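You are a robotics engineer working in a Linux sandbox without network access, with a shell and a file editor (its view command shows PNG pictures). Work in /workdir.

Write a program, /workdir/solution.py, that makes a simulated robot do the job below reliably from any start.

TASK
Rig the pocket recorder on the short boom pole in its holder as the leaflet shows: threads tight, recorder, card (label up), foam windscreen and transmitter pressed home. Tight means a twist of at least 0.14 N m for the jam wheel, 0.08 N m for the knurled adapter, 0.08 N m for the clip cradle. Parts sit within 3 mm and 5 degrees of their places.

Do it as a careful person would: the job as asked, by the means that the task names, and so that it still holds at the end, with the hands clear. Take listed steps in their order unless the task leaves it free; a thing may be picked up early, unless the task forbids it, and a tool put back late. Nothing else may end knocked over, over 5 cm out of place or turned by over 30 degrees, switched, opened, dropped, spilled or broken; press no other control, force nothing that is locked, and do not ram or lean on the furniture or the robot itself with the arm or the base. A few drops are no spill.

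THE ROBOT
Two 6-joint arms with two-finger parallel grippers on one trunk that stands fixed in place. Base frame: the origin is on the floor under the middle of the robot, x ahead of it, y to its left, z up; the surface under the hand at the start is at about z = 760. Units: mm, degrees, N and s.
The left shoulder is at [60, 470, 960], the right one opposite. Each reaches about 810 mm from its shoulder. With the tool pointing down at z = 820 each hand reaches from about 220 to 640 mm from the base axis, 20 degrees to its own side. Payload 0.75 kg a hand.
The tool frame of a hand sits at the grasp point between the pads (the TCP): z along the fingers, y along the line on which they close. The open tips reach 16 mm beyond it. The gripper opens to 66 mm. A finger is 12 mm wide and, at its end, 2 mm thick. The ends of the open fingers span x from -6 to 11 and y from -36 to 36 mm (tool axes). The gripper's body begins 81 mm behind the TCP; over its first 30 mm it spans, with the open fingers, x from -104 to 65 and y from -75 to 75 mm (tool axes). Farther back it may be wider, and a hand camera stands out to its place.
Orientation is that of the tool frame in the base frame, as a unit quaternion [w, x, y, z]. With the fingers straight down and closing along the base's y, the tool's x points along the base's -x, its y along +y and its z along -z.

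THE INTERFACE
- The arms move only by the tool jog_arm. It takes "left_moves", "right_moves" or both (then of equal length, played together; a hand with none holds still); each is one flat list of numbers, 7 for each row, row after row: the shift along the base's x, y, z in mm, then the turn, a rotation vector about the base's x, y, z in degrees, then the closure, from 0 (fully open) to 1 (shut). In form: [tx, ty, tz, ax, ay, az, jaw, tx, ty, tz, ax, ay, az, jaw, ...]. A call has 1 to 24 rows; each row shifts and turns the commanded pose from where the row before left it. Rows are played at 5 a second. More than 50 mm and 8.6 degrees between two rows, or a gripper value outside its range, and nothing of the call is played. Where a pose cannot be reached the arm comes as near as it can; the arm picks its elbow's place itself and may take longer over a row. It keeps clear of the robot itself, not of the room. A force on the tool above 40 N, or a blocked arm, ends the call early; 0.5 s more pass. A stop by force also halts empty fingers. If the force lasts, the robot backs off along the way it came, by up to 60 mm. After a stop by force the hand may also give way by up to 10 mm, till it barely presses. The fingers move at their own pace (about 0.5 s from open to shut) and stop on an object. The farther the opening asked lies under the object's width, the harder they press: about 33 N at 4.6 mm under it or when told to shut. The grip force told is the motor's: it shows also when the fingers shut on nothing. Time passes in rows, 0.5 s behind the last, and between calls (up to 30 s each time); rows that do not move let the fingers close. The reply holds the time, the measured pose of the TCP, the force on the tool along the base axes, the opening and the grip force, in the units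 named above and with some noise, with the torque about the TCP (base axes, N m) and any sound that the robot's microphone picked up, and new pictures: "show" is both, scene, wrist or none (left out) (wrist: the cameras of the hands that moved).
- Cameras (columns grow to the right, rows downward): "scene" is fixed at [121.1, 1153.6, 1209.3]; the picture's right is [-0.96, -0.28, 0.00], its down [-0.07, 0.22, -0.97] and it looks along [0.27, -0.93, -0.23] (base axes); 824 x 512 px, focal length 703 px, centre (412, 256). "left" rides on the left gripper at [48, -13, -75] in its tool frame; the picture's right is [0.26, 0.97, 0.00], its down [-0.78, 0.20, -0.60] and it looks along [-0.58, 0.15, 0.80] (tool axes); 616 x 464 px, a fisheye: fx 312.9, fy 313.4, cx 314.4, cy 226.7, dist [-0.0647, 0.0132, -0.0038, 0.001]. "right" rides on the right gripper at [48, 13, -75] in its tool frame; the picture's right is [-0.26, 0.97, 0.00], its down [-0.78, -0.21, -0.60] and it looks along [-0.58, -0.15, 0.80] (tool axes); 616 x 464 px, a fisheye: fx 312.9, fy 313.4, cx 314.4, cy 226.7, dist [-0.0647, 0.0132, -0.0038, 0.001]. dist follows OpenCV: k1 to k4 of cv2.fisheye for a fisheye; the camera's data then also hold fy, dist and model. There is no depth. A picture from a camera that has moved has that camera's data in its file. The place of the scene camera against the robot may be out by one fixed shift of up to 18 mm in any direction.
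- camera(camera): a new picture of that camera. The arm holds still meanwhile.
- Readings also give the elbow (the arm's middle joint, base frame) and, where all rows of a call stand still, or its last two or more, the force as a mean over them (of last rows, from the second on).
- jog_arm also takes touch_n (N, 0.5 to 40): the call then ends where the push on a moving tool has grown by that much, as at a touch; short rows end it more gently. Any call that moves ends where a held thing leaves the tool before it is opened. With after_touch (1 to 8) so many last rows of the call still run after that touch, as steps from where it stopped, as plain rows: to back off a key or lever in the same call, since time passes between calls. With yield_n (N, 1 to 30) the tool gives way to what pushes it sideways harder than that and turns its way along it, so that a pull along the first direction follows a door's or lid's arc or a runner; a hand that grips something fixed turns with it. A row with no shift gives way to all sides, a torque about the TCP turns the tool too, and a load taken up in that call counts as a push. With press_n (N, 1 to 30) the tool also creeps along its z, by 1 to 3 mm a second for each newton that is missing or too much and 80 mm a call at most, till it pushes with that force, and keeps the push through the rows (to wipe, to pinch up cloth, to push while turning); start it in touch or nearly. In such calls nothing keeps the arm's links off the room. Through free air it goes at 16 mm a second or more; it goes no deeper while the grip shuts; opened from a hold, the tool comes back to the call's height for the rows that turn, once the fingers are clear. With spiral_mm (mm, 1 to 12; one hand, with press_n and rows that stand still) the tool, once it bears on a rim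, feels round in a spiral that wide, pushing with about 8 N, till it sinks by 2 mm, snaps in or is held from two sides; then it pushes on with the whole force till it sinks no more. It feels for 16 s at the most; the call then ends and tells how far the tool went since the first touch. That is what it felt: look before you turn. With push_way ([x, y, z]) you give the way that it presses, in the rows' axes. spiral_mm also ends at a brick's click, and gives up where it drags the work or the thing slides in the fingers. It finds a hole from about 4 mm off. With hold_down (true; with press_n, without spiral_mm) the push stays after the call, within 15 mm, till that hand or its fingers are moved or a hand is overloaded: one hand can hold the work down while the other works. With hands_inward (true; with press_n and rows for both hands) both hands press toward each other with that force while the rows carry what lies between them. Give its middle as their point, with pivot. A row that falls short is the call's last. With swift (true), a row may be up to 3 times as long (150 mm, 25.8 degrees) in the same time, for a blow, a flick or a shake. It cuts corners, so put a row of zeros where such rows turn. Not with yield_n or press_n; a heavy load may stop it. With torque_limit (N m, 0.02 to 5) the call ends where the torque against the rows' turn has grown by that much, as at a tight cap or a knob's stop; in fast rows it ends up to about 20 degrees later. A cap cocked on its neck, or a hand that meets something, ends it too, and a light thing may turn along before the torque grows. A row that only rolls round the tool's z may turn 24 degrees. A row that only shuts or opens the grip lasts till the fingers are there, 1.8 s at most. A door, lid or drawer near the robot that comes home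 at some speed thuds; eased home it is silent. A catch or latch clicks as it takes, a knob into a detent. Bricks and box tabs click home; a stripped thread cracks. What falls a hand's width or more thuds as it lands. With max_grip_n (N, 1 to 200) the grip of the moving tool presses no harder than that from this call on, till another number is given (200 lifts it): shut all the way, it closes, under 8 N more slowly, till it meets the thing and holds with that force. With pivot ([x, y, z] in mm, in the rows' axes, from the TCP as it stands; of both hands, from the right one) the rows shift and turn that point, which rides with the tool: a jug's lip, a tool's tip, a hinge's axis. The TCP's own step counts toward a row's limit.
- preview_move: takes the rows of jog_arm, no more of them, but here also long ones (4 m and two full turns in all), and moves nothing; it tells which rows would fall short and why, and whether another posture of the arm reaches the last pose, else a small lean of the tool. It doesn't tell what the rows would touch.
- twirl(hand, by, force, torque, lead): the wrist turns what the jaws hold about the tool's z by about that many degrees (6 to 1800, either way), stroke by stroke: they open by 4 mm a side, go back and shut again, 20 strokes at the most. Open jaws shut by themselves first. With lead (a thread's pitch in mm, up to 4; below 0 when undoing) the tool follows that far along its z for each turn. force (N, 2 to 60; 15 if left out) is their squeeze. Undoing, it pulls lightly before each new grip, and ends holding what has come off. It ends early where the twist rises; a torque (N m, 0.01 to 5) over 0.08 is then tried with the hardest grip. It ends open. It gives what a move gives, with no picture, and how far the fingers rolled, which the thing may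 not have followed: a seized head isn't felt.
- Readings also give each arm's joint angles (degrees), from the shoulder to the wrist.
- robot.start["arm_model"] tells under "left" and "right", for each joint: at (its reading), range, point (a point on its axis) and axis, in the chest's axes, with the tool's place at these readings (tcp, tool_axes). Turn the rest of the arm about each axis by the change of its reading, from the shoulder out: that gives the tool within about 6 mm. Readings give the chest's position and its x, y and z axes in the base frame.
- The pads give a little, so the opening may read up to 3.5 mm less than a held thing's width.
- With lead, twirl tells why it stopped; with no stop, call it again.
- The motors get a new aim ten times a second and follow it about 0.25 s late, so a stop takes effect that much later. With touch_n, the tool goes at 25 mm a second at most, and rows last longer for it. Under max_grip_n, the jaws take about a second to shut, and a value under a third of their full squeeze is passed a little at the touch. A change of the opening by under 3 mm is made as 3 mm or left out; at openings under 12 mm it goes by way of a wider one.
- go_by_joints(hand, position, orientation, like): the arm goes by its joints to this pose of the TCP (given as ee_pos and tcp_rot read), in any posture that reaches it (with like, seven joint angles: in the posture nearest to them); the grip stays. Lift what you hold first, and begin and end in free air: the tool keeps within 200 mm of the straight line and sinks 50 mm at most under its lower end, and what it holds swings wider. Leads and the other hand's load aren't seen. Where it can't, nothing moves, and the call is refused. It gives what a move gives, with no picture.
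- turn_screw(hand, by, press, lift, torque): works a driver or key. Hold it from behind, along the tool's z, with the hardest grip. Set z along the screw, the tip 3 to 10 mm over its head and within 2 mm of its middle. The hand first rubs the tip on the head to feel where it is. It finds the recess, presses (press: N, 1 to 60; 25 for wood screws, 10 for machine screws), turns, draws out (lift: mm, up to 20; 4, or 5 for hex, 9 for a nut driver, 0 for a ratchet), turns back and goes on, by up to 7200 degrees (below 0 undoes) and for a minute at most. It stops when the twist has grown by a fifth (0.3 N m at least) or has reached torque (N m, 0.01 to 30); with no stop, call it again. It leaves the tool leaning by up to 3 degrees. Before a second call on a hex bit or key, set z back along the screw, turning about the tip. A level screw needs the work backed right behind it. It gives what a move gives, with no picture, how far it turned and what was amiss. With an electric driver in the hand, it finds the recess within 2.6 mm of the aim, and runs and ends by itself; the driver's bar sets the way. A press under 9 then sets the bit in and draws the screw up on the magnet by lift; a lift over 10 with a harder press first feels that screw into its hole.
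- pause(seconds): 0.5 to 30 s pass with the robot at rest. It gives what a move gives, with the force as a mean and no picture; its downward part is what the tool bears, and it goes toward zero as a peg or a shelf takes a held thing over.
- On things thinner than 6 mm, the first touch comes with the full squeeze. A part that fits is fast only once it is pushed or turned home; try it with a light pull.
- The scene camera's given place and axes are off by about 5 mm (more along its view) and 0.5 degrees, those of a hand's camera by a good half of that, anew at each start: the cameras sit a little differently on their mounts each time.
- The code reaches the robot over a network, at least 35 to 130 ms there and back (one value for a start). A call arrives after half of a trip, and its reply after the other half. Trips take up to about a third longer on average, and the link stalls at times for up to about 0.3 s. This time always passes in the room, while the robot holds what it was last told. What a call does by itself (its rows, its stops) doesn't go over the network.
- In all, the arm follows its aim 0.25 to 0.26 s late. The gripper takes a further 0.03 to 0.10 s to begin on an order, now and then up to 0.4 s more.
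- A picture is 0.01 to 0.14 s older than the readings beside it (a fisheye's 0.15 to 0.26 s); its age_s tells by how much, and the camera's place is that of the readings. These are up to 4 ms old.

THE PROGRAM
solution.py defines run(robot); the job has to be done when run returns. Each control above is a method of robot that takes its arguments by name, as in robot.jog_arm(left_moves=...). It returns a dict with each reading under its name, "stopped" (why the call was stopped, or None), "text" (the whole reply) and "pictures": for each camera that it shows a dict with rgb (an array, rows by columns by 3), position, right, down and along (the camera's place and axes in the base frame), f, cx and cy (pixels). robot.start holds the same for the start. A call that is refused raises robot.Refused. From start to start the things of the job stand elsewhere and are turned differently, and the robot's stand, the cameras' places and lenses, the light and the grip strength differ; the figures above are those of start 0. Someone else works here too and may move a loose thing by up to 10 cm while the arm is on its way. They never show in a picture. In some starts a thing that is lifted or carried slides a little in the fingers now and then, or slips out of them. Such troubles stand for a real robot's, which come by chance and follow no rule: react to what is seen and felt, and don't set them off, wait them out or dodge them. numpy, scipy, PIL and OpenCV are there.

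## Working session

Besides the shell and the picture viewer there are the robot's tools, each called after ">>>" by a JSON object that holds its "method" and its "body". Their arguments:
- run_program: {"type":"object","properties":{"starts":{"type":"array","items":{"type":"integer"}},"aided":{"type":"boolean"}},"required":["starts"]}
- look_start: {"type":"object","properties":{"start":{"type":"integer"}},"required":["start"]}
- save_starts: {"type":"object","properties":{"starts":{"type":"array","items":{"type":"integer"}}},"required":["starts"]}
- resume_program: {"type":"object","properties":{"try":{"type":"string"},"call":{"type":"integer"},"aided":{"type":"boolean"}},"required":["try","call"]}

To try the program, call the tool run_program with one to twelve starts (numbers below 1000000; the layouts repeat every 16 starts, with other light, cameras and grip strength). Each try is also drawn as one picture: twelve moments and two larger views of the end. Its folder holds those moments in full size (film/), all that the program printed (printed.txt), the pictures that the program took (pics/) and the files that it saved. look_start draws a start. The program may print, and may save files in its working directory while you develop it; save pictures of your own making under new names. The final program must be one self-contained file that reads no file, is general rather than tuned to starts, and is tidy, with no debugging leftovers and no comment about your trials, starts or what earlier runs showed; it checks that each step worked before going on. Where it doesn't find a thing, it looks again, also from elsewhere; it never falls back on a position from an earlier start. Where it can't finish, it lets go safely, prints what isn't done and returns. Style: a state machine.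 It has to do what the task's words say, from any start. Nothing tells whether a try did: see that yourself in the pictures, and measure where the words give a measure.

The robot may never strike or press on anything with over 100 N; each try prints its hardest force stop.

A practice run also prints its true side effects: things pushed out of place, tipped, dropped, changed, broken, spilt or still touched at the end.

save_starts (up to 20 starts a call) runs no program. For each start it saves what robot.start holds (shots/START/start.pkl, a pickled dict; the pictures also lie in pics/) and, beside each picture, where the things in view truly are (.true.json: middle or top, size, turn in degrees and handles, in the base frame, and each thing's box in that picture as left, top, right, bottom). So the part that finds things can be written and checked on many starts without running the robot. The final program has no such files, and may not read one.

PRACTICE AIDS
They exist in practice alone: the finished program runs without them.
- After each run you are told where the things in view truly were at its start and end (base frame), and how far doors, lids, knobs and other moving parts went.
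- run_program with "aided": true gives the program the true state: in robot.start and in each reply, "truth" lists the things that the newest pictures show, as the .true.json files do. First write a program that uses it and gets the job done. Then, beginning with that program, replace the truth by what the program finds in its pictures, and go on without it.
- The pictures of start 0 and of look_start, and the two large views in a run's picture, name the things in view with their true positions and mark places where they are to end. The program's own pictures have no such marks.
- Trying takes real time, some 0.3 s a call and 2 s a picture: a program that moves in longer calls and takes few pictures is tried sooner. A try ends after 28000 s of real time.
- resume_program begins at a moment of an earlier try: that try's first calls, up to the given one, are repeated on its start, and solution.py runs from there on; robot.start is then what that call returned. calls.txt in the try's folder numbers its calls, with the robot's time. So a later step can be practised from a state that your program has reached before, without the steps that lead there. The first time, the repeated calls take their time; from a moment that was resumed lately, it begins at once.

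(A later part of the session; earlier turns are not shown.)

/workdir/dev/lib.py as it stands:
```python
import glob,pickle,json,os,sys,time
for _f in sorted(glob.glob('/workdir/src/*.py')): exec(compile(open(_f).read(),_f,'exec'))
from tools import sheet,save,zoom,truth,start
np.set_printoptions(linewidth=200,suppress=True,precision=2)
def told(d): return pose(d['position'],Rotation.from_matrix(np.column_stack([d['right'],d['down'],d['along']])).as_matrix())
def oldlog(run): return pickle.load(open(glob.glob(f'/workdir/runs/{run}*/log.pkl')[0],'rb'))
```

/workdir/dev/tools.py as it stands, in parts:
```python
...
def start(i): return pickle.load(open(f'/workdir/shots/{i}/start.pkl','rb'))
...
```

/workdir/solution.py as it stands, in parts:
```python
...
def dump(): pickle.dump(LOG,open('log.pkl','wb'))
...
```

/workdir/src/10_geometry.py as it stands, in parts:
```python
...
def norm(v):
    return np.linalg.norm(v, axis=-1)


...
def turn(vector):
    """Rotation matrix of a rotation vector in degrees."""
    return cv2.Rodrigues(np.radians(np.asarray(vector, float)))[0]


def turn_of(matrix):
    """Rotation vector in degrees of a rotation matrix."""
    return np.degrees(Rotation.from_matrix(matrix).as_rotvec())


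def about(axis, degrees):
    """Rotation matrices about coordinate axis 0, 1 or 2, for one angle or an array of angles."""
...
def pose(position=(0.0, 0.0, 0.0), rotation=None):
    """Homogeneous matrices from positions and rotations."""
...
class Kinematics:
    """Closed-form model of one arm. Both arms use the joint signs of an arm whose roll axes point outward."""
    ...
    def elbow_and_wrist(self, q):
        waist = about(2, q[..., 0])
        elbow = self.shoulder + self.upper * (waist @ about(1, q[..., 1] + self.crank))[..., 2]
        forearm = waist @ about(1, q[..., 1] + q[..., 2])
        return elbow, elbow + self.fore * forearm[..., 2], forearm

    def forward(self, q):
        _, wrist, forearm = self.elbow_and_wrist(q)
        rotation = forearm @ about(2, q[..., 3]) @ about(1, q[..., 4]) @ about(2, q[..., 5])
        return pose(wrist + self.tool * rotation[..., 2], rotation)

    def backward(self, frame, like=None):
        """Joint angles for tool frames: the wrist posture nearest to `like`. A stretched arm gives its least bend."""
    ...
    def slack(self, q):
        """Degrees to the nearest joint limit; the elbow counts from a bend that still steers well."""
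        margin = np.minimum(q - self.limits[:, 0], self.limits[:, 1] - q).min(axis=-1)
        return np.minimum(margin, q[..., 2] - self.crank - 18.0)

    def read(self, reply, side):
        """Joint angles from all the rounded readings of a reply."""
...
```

View /tmp/a.png

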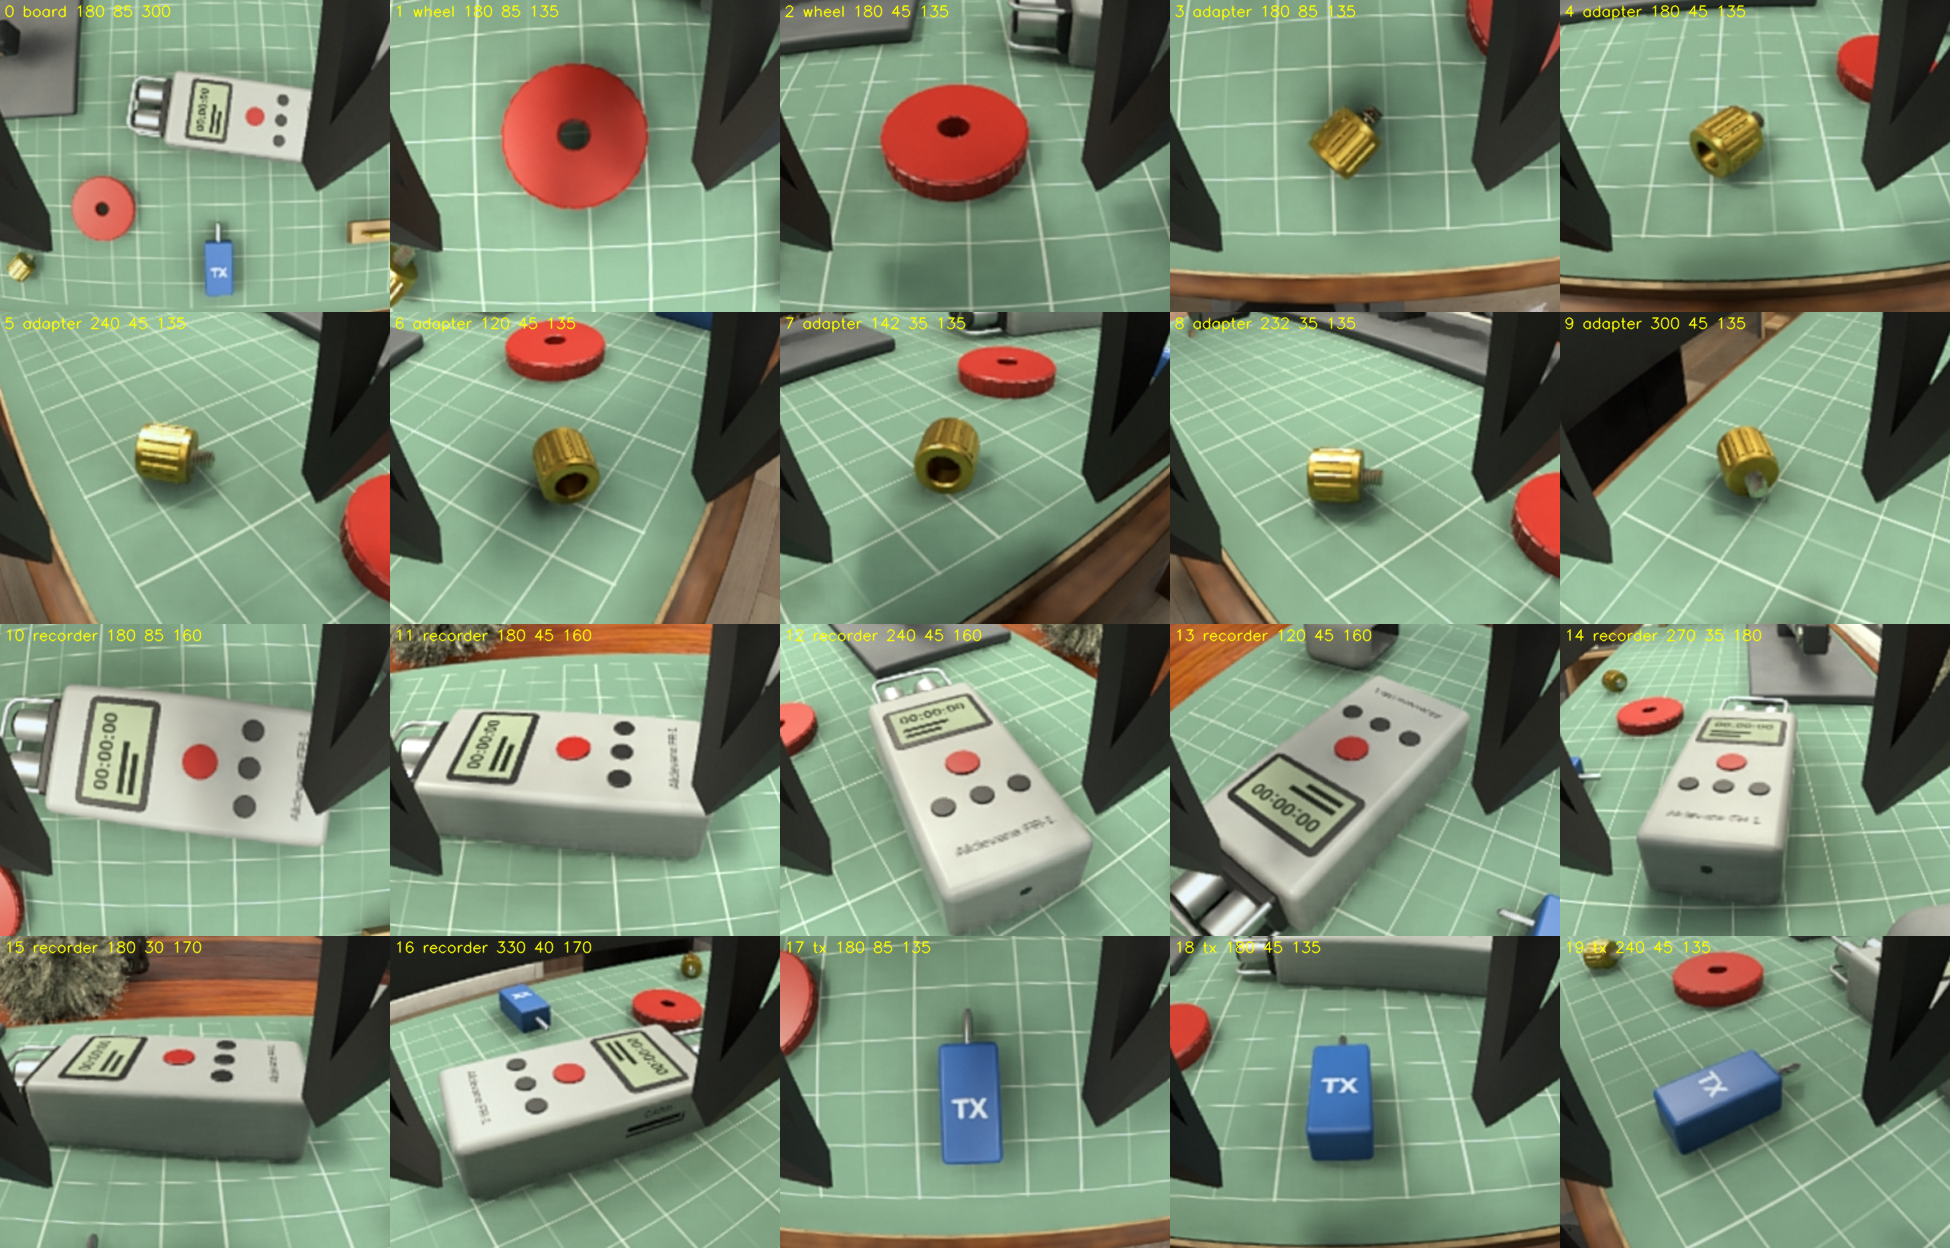

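View /tmp/b.png

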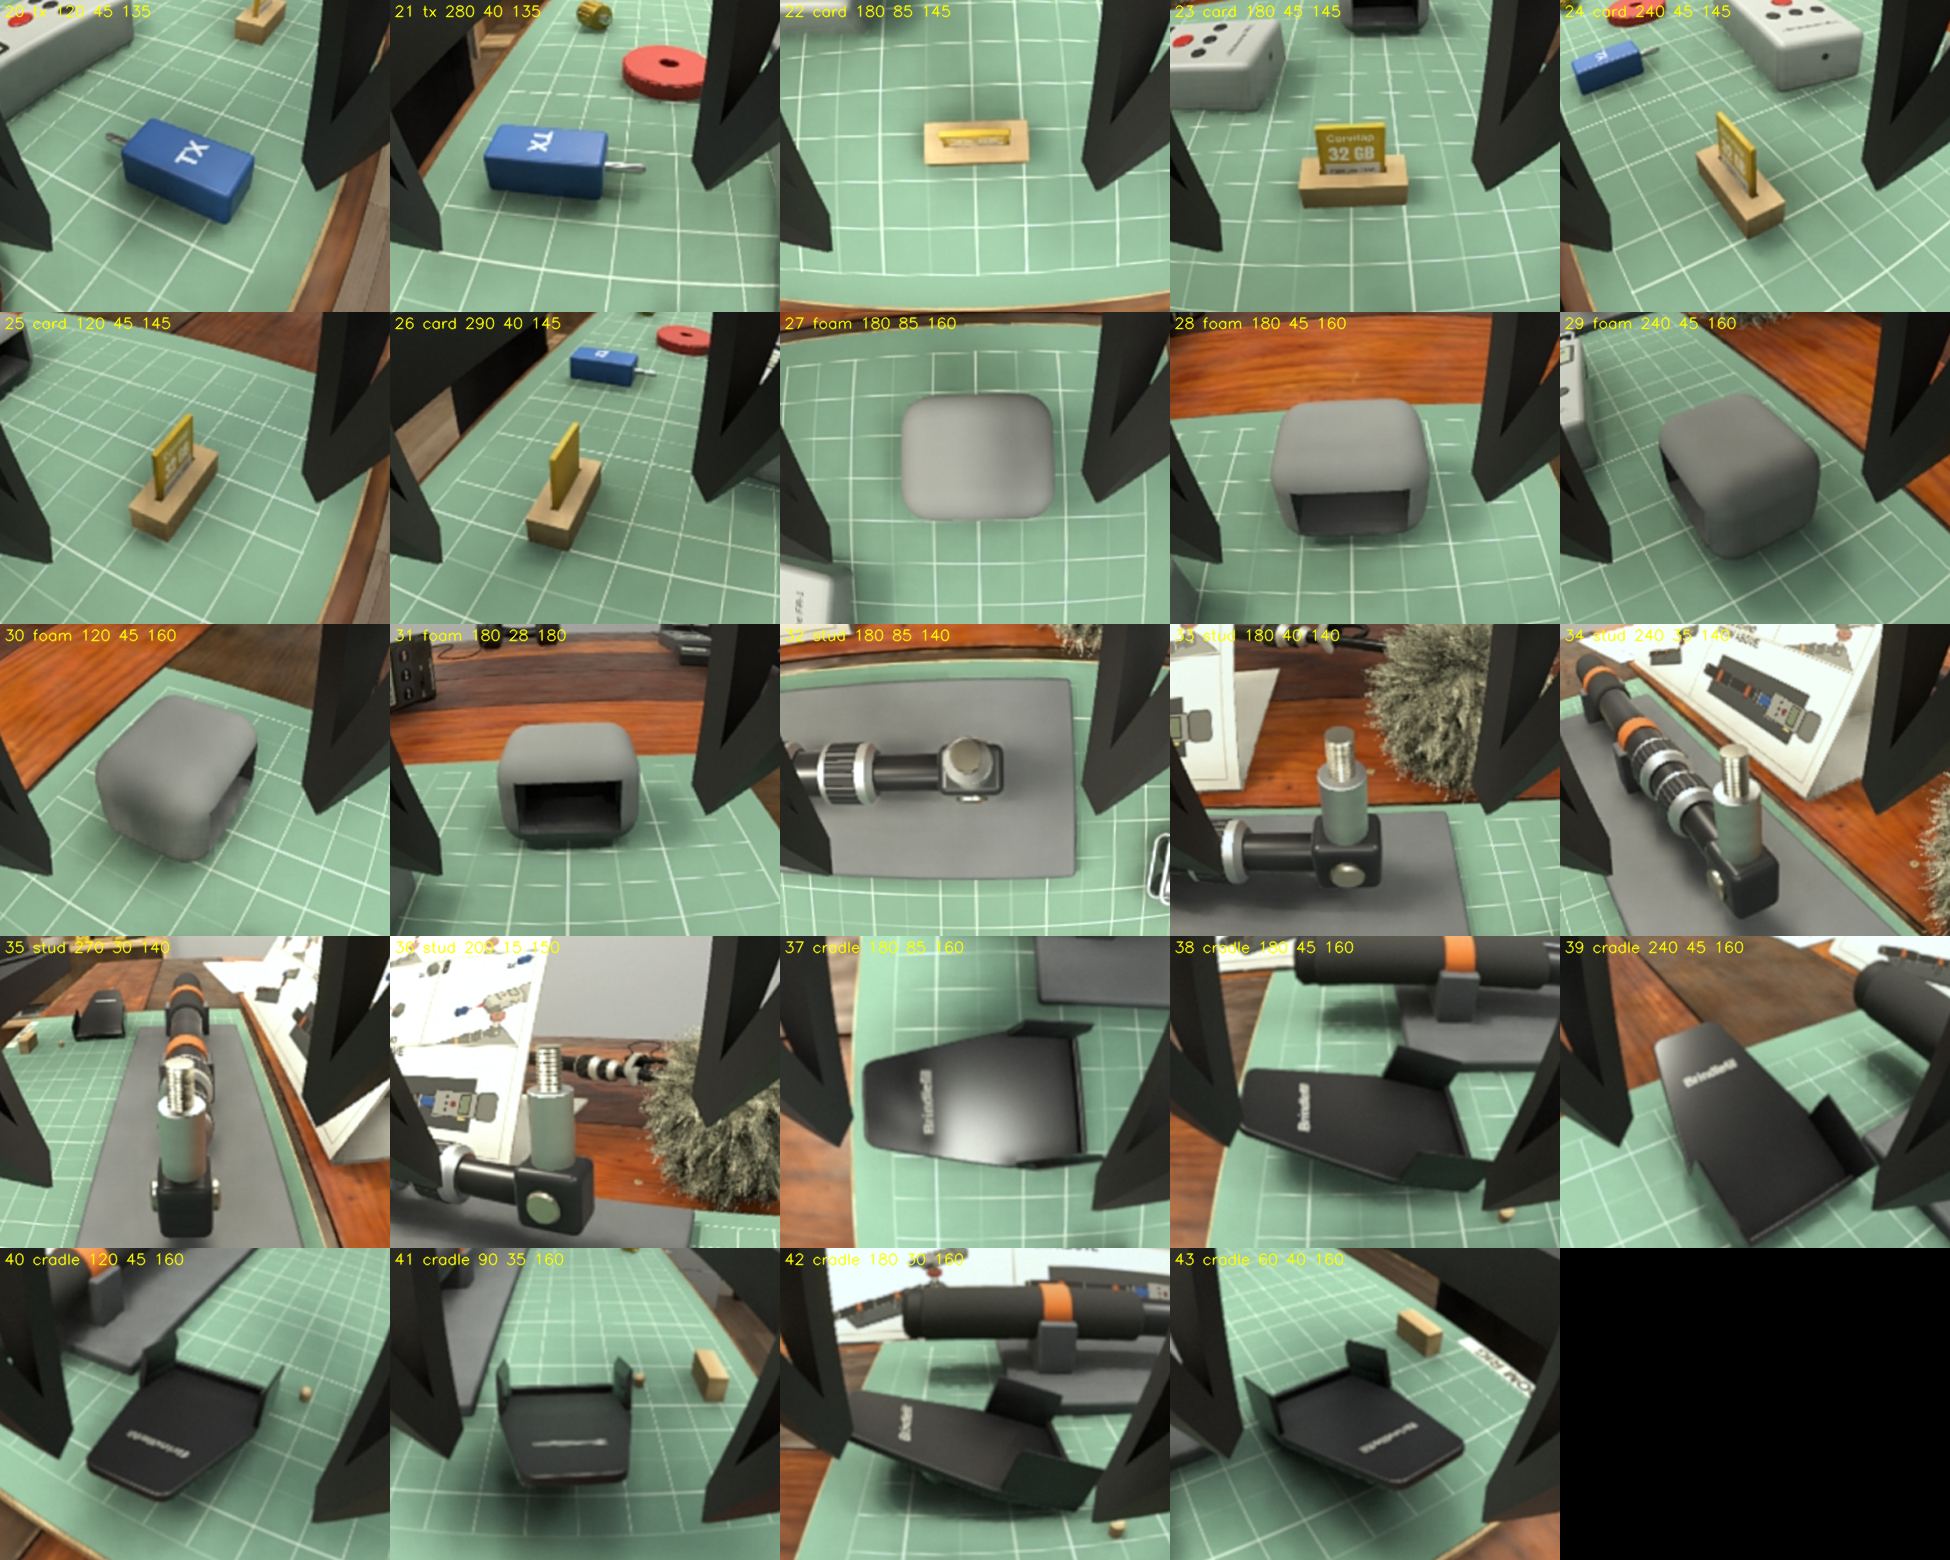

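```bash
cd /workdir/dev; cat > t2.py <<'E'
from lib import *
s=start(10)
for run in ('004','005'):
  L=oldlog(run)
  for side in ('right','left'):
    K=Kinematics(s['arm_model'][side],s['chest position'])
    prev=K.read(s,side); rows=[]
    for e in L:
        if 'rows' not in e or e['side']!=side: continue
        q=K.read(e['r'],side); c=K.backward(pose(e['cp'],e['cR']),q)
        # direction from last moving row
        mv=[r for r in e['rows'] if np.abs(r[:6]).max()>0]
        if not mv: continue
        r=mv[-1]; c0=K.backward(pose(e['cp']-np.array(r[:3]),turn(r[3:6]).T@e['cR']),q)
        el,wr,_=K.elbow_and_wrist(q); tcp=K.forward(q)[:3,3]
        rad=lambda p: np.hypot(*(p-K.shoulder)[:2])
        if run=='004' or len(mv)>2: print(run,side[0],q.round(0),(c-q).round(2),np.round(c-c0,1),round(rad(el)),round(rad(wr)),round(rad(tcp)),np.array(e['r'][side+'_ft_force']))
E
python t2.py | head -75
```

```text
004 r [ 24.  14.  93.  13. 103.   9.] [-0.31  0.48 -0.76 -0.33  0.14 -0.61] [-0.2  6.8 -3.3  1.8  2.5 -3.4] 130 418 324 [-5.  -1.9 -1.2]
004 r [ 35.  29. 103.  18.  75.  12.] [ 0.22  0.98 -1.13 -0.22  0.76 -0.19] [ 0.   2.7  0.6  0.2 -3.1 -1. ] 197 421 342 [0.4 0.3 2. ]
004 r [ 53.  12. 130. -13.  33.  48.] [-0.23  0.45 -0.5   0.56  0.68 -0.64] [ 0.   3.4  0.8 -1.2 -4.1  1.5] 122 305 326 [1.1 1.  1.8]
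004 r [ 46.  30. 100.  23.  74.  20.] [ 0.    0.85 -1.2   0.24  1.02 -0.14] [ 0.   2.5  0.6  0.3 -2.9 -1.2] 201 430 366 [0.7 0.8 2.3]
004 r [ 66.  16. 122. -12.  39.  60.] [-0.16  0.66 -0.45  0.19  0.32 -0.21] [ 0.   2.9  0.8 -0.9 -3.6  1.1] 140 341 355 [1.3 1.6 2.9]
004 r [ 55.  12. 129.   2.  30. -22.] [ 0.49  0.77 -0.43 -1.37  0.16  1.89] [ 0.   3.2  0.8  0.1 -4.  -0.1] 119 308 338 [0.1 0.5 3.1]
004 r [ 65.  25. 106.  -9.  55. 115.] [-0.07 -0.01  0.45  0.8  -1.16 -0.31] [ 0.   2.5  0.7 -0.3 -3.1  0.6] 183 409 391 [ 0.3 -0.6  2.2]
004 r [ 71.  26. 109. -22.  54. 109.] [-0.05 -0.14  0.32  0.65 -0.57 -0.12] [ 0.   2.8  0.6 -0.9 -3.2  1.5] 185 397 380 [1.4 0.9 1.5]
004 r [ 58.   8. 137.  -5.  16.  -5.] [ 0.27  1.86  0.02 -3.04 -1.38  3.8 ] [ 0.   4.1  0.7 -2.  -4.8  2.1] 102 271 335 [0.5 1.2 1.4]
004 r [ 46.  17. 120.  13.  42. -98.] [ 0.56  0.97  0.11 -0.92 -1.95  1.31] [ 0.   2.9  0.8  0.8 -3.5 -1.1] 143 350 357 [1.  1.2 2.3]
004 r [ 18.  25. 100.  10.  85.  -0.] [ 0.15  1.04 -0.23 -0.04 -0.28  0.11] [ 0.   1.9  0.8  0.  -2.7 -0.5] 182 427 331 [1.4 1.1 2.1]
004 r [ 30.   1. 137.  -7.  35.  20.] [ 0.65  1.71 -0.19 -0.9  -0.82  1.9 ] [ 0.   3.3  1.2 -0.8 -4.4  1. ] 64 266 293 [1.1 0.  3.1]
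004 r [ 13.   3. 134.  11.  38. -70.] [ 0.56  1.03  0.79 -0.9  -2.27  1.02] [ 0.   3.1  1.2  0.9 -4.2 -1.2] 76 282 301 [-0.5  0.9  3. ]
004 r [ 37.  12. 120. -12.  49.  90.] [ 0.24  1.19  0.37  0.47 -1.39  0.26] [ 0.   2.6  1.  -0.6 -3.6  0.9] 121 342 340 [ 1.8 -0.2  2.2]
004 r [  -1.   10.  126.   25.   48. -124.] [ 0.56  0.41  1.41  0.67 -2.8  -0.46] [ 0.   2.8  1.   1.5 -3.4 -2.2] 109 318 320 [ 1.6 -0.4  2.2]
004 r [ 40.  -2. 149. -47.  21.  68.] [ 0.01  1.58  0.06 -1.17 -0.81  1.66] [  0.    5.    1.2 -10.4  -4.5  11.2] 47 211 278 [ 1.8 -0.1  2. ]
004 r [  11.   24.  102.    9.   66. -158.] [ 0.27  0.58  0.87  0.55 -2.72 -0.39] [ 0.   2.1  0.9  0.2 -3.  -0.6] 175 419 381 [-0.3 -0.8  1.1]
004 r [ 27.  18. 120.  15.  70.   3.] [ 0.42  1.61 -0.1   0.15 -0.65  0.03] [ 0.   3.2  0.6  0.3 -3.7 -1. ] 149 348 262 [0.6 0.4 2. ]
004 r [ 47.  -2. 148. -13.  28.  42.] [-0.07  2.65 -0.65 -0.53 -1.29  1.2 ] [ 0.   4.5  1.  -2.1 -5.4  2.4] 47 215 237 [0.6 0.6 2.1]
004 r [ 29.  -4. 150.  10.  27. -55.] [ 1.02  2.41  0.06 -0.65 -2.51  1.44] [ 0.   4.7  1.1  1.7 -5.7 -1.9] 41 209 234 [1.3 1.5 2.5]
004 r [ 50.   7. 135. -13.  42. 104.] [-0.19  2.08 -0.18  0.56 -1.78  0.31] [ 0.   3.6  0.8 -1.  -4.4  1.3] 95 280 272 [0.5 1.4 2. ]
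004 r [  18.    3.  143.   25.   35. -118.] [ 1.1   1.44  0.78  0.45 -3.33  0.59] [ 0.   4.4  0.9  3.1 -4.8 -3.7] 77 245 253 [1.  0.4 2.7]
004 r [  7.  11. 126.   4.  74. -10.] [ 0.17  1.93 -0.45 -0.11 -0.75  0.38] [ 0.   3.3  1.   0.1 -4.2 -0.3] 117 322 220 [0.5 1.1 2.3]
004 r [ 13. -17. 158.  -3.  30.  -0.] [ 1.14  2.91  0.23 -1.75 -2.31  3.45] [ 0.   5.5  1.7 -0.9 -7.2  1. ] 29 159 190 [0.1 0.4 2.8]
004 r [ -7.  -9. 151.  14.  36. -94.] [ 0.93  1.29  1.12 -0.27 -3.21  1.08] [ 0.   4.8  1.5  1.9 -6.2 -2.4] 11 197 208 [1.3 1.6 1.8]
004 r [ 28.  -6. 147. -14.  39.  83.] [-0.23  2.26  0.18  0.11 -2.12  0.57] [ 0.   4.4  1.4 -1.6 -5.6  2. ] 27 216 220 [ 0.8 -0.3  2.8]
004 r [ -11.    4.  137.   16.   48. -147.] [ 0.51  0.85  1.35  0.69 -3.39  0.01] [ 0.   4.   1.2  1.3 -5.  -1.9] 78 268 244 [ 0.6 -0.3  2.6]
004 r [  2.  32.  87.   1.  92. -13.] [ 0.03  0.92  0.03 -0.25 -0.44  0.54] [ 0.   2.2  1.3 -0.  -3.5 -0.1] 208 471 368 [1.6 0.8 1.6]
004 r [  3.   4. 131.  -0.  37. -12.] [ 0.51  1.3  -0.03 -0.97 -1.    1.56] [ 0.   3.5  1.5 -0.1 -5.   0.2] 83 295 324 [ 0.6 -0.6  2.9]
004 r [ -9.  12. 120.  12.  46. -92.] [ 0.33  0.2   0.88 -0.53 -1.76  0.86] [ 0.   3.1  1.4  0.8 -4.4 -1.1] 120 344 354 [1.4 0.2 2.5]
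004 r [ 15.  12. 119. -12.  47.  68.] [-0.17  0.95  0.07  0.63 -0.85 -0.31] [ 0.   3.   1.4 -0.7 -4.3  1.1] 123 348 357 [ 0.7 -0.1  2.2]
004 r [  5.  -3. 149. -11.   9.   0.] [ 0.25  1.02  0.15 -5.92 -0.68  6.64] [ 0.   4.5  1.1 -6.9 -5.5  7. ] 42 211 297 [0.6 0.2 3.7]
004 r [ 34.  52.  42.  18. 112.  22.] [-0.05 -0.27  0.26  0.09 -0.28 -0.08] [ 0.   0.1  0.4 -0.1 -0.4 -0.1] 273 572 488 [-11.1  -6.7  -1.5]
004 r [ 47.  21.  96. -12.  55.  38.] [ 0.32  0.46  0.12 -0.03 -0.49  0.79] [ 0.   1.9  2.  -0.5 -3.8  1. ] 163 431 464 [1.6 0.9 1.7]
004 r [ 35.  16. 105.  12.  44. -48.] [ 0.5   0.51  0.88 -0.75 -1.79  1.01] [ 0.   1.3  1.   0.5 -2.3 -0.7] 139 398 455 [0.8 0.9 2.4]
004 r [ 27.  22.  98.  27.  53. -94.] [ 0.44  0.19  0.91 -0.37 -2.35  0.51] [ 0.   1.4  1.1  0.9 -2.3 -1.4] 167 427 466 [1.3 0.7 3. ]
004 r [ 51.  11. 124. -62.  21.  70.] [ 0.56  0.71 -0.   -0.75  0.2   1.53] [ 0.   2.9  1.1 -8.2 -2.1  8.8] 117 329 441 [2.  0.4 1.4]
004 r [ 28.  -8. 115.  -0.  74.  27.] [-0.15 -0.11 -0.26  0.25 -0.64  0.1 ] [-4.6 -0.5 -1.1  2.8  6.5 -0.7] 17 304 301 [-1.6  0.  -3.8]
004 l [-39.   0. 105.  -0.  75. -39.] [ 0.19 -0.35  0.77  0.04 -0.78  0.03] [ 5.2 -3.8  5.1 -0.1 -1.4  5.2] 61 351 350 [ 4.1 -3.4  0.9]
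004 l [-45.  29.  88.  -1.  88. -20.] [  7.86   3.15   0.52 -17.75  -2.4    2.88] [ 0.   2.3  1.3 -0.  -3.4  1.2] 196 464 379 [ 1.  -1.1  2.4]
004 l [-51.  11. 120.  -1.  43. -41.] [-3.77  2.04 -0.15 10.98 -0.45 -6.22] [ 0.   3.1  1.4  0.8 -4.5 -1.1] 114 341 361 [ 1.  -0.6  2.2]
004 l [ -53.   23.  100.   -1.   60. -104.] [-3.33  1.52  0.1   9.21 -0.81 -2.5 ] [ 0.   2.5  1.3  0.3 -3.8 -0.6] 173 424 413 [ 0.2 -0.4  3.7]
004 l [-43.   7. 125.   1.  41.  35.] [ 1.71  1.65  1.18 -5.1  -3.64  0.94] [ 0.   3.4  1.4 -0.4 -4.8  0.5] 98 320 344 [ 0.1 -0.2  2.3]
004 l [-39.   9. 125.   4.  39.  83.] [  9.02   3.07   1.52 -32.02  -3.2   13.66] [ 0.   3.1  1.  -2.3 -3.6  3. ] 106 323 350 [ 0.9 -0.5  2.7]
004 l [-53.   8. 128.  -8.  33. -62.] [-11.57   5.01  -0.15  46.67   1.75 -19.01] [ 0.   3.5  0.9  3.6 -3.5 -4.4] 100 308 347 [ 1.5 -0.6  2.4]
004 l [-37.  18. 108.   1.  56. 108.] [  6.45   1.01   3.33 -18.36  -5.38   7.31] [ 0.   2.3  0.9 -0.7 -3.1  1.2] 151 392 384 [ 0.6 -1.1  1.8]
005 r [ 33.  15. 101.   0.  64.   3.] [ 0.24  0.38  0.17 -0.29 -0.47  0.07] [ 0.   1.2  1.4  0.  -2.6  0. ] 135 404 405 [1.1 0.3 2. ]
005 r [ 13.   6. 129.   4.  61.  -5.] [ 0.32  0.74  0.12 -0.13 -0.38  0.45] [ 0.   3.1  1.3  0.2 -4.4 -0.4] 90 303 249 [1.8 0.2 2.6]
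005 l [-39.   0. 105.  -0.  75. -39.] [ 0.19 -0.35  0.77  0.04 -0.78  0.03] [ 5.2 -3.8  5.1 -0.1 -1.4  5.2] 61 351 350 [ 4.1 -3.4  0.9]
005 l [-57.  30.  87.   1.  73. -35.] [  5.46   2.1    0.07 -14.28  -1.11   3.76] [ 0.   1.9  1.2 -0.2 -3.   0.8] 202 470 435 [ 0.6 -0.9  2.5]
```

```bash
cd /workdir/dev; cat > build.py <<'E'
import glob,sys
parts=[open(f).read() for f in sorted(glob.glob('/workdir/src/*.py'))]+[open(f).read() for f in sys.argv[1:]]
open('/workdir/solution.py','w').write('\n\n\n'.join(p.strip('\n') for p in parts)+'\n')
E
cat > e4.py <<'E'
import pickle
LOG=[]
class A:
    def __init__(s,robot,side):
        s.robot,s.side=robot,side; s.K=Kinematics(robot.start['arm_model'][side],robot.start['chest position'])
        s.q=s.K.read(robot.start,side); s.aim=s.q.copy(); s.jaw=0
    def rows(s,goal):
        n=1
        while True:
            F=s.K.forward(s.aim+np.linspace(0,1,n+1)[:,None]*(goal-s.aim))
            r=np.array([np.r_[b[:3,3]-a[:3,3],turn_of(b[:3,:3]@a[:3,:3].T),s.jaw] for a,b in zip(F,F[1:])])
            if norm(r[:,:3]).max()<45 and norm(r[:,3:6]).max()<8.3: return r
            n+=1
    def play(s,r,tag='',**kw):
        for i in range(0,len(r),24):
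            rep=s.robot.jog_arm(**{s.side+'_moves':[float(x) for x in np.ravel(r[i:i+24])]},**kw)
        s.q=s.K.read(rep,s.side); s.rep=rep
        t=[l for l in rep['text'].split('\n') if not (l.startswith(('time','left_','right_','chest')) or 'joints allow' in l)]
        if t or tag: print(tag,rep['time'],rep['stopped'],t,rep[s.side+'_ee_pos'],rep[s.side+'_ft_force'])
    def go(s,goal,still=0):
        r=s.rows(goal); d=goal-s.aim; s.play(np.vstack([r]+[[0,0,0,0,0,0,s.jaw]]*still)); s.aim=goal.copy()
        LOG.append((s.side,s.aim.copy(),s.q.copy(),d,still,s.rep[s.side+'_ft_force'],s.rep[s.side+'_moment']))
DOWN=np.diag([-1.,1,-1])
def run(robot):
    np.set_printoptions(linewidth=200,suppress=True,precision=2)
    rng=np.random.default_rng(1)
    H={k:A(robot,k) for k in ('left','right')}
    for k,sg in (('left',1),('right',-1)):
        a=H[k]; a.go(a.K.backward(pose((380,sg*330,1020),about(2,-sg*30)@DOWN),a.q))
    for k,sg in (('left',1),('right',-1)):
        a=H[k]
        for i in range(14):
            while True:
                F=pose((rng.uniform(300,500),sg*rng.uniform(100,400),rng.uniform(930,980)),about(2,-sg*30)@about(1,rng.uniform(-50,5))@about(0,rng.uniform(-30,30))@about(2,rng.uniform(-70,70))@DOWN)
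                q=a.K.backward(F,a.q)
                if a.K.slack(q)>5 and q[4]>20: break
            a.go(q,still=0); a.go(q,still=2)
            for j in range(2): a.go(a.aim+rng.choice([-2.5,2.5],6),still=j)
    a=H['right']
    a.go(a.K.backward(pose((330,-430,900),DOWN),a.q)); a.jaw=1; a.go(a.aim,3)
    Z=lambda z,n=1:[[0,0,z,0,0,0,1]]*n
    a.play(Z(-20,4),'down'); a.play(Z(0,2),'still')
    a.play(Z(-5,14),'touch',touch_n=4); a.play(Z(0,2),'still'); a.play(Z(0,2),'still')
    a.play(Z(10,3),'up30'); a.play(Z(-10,2),'down20')
    a.play(Z(-5,6),'touch8',touch_n=8); a.play(Z(0,2),'still')
    a.play(Z(10,3),'up30'); a.play(Z(-10,2),'down20')
    a.play(Z(0,15),'press10',press_n=10); a.play(Z(0,2),'still'); a.play(Z(0,2),'still')
    a.play(Z(10,3),'up30'); a.play(Z(-10,2),'down20')
    for i in range(8): a.play(Z(-2,2),'down4')
    a.play(Z(10,6),'up60')
    pickle.dump(LOG,open('log.pkl','wb'))
E
python build.py e4.py
```

```text
(no output)
```

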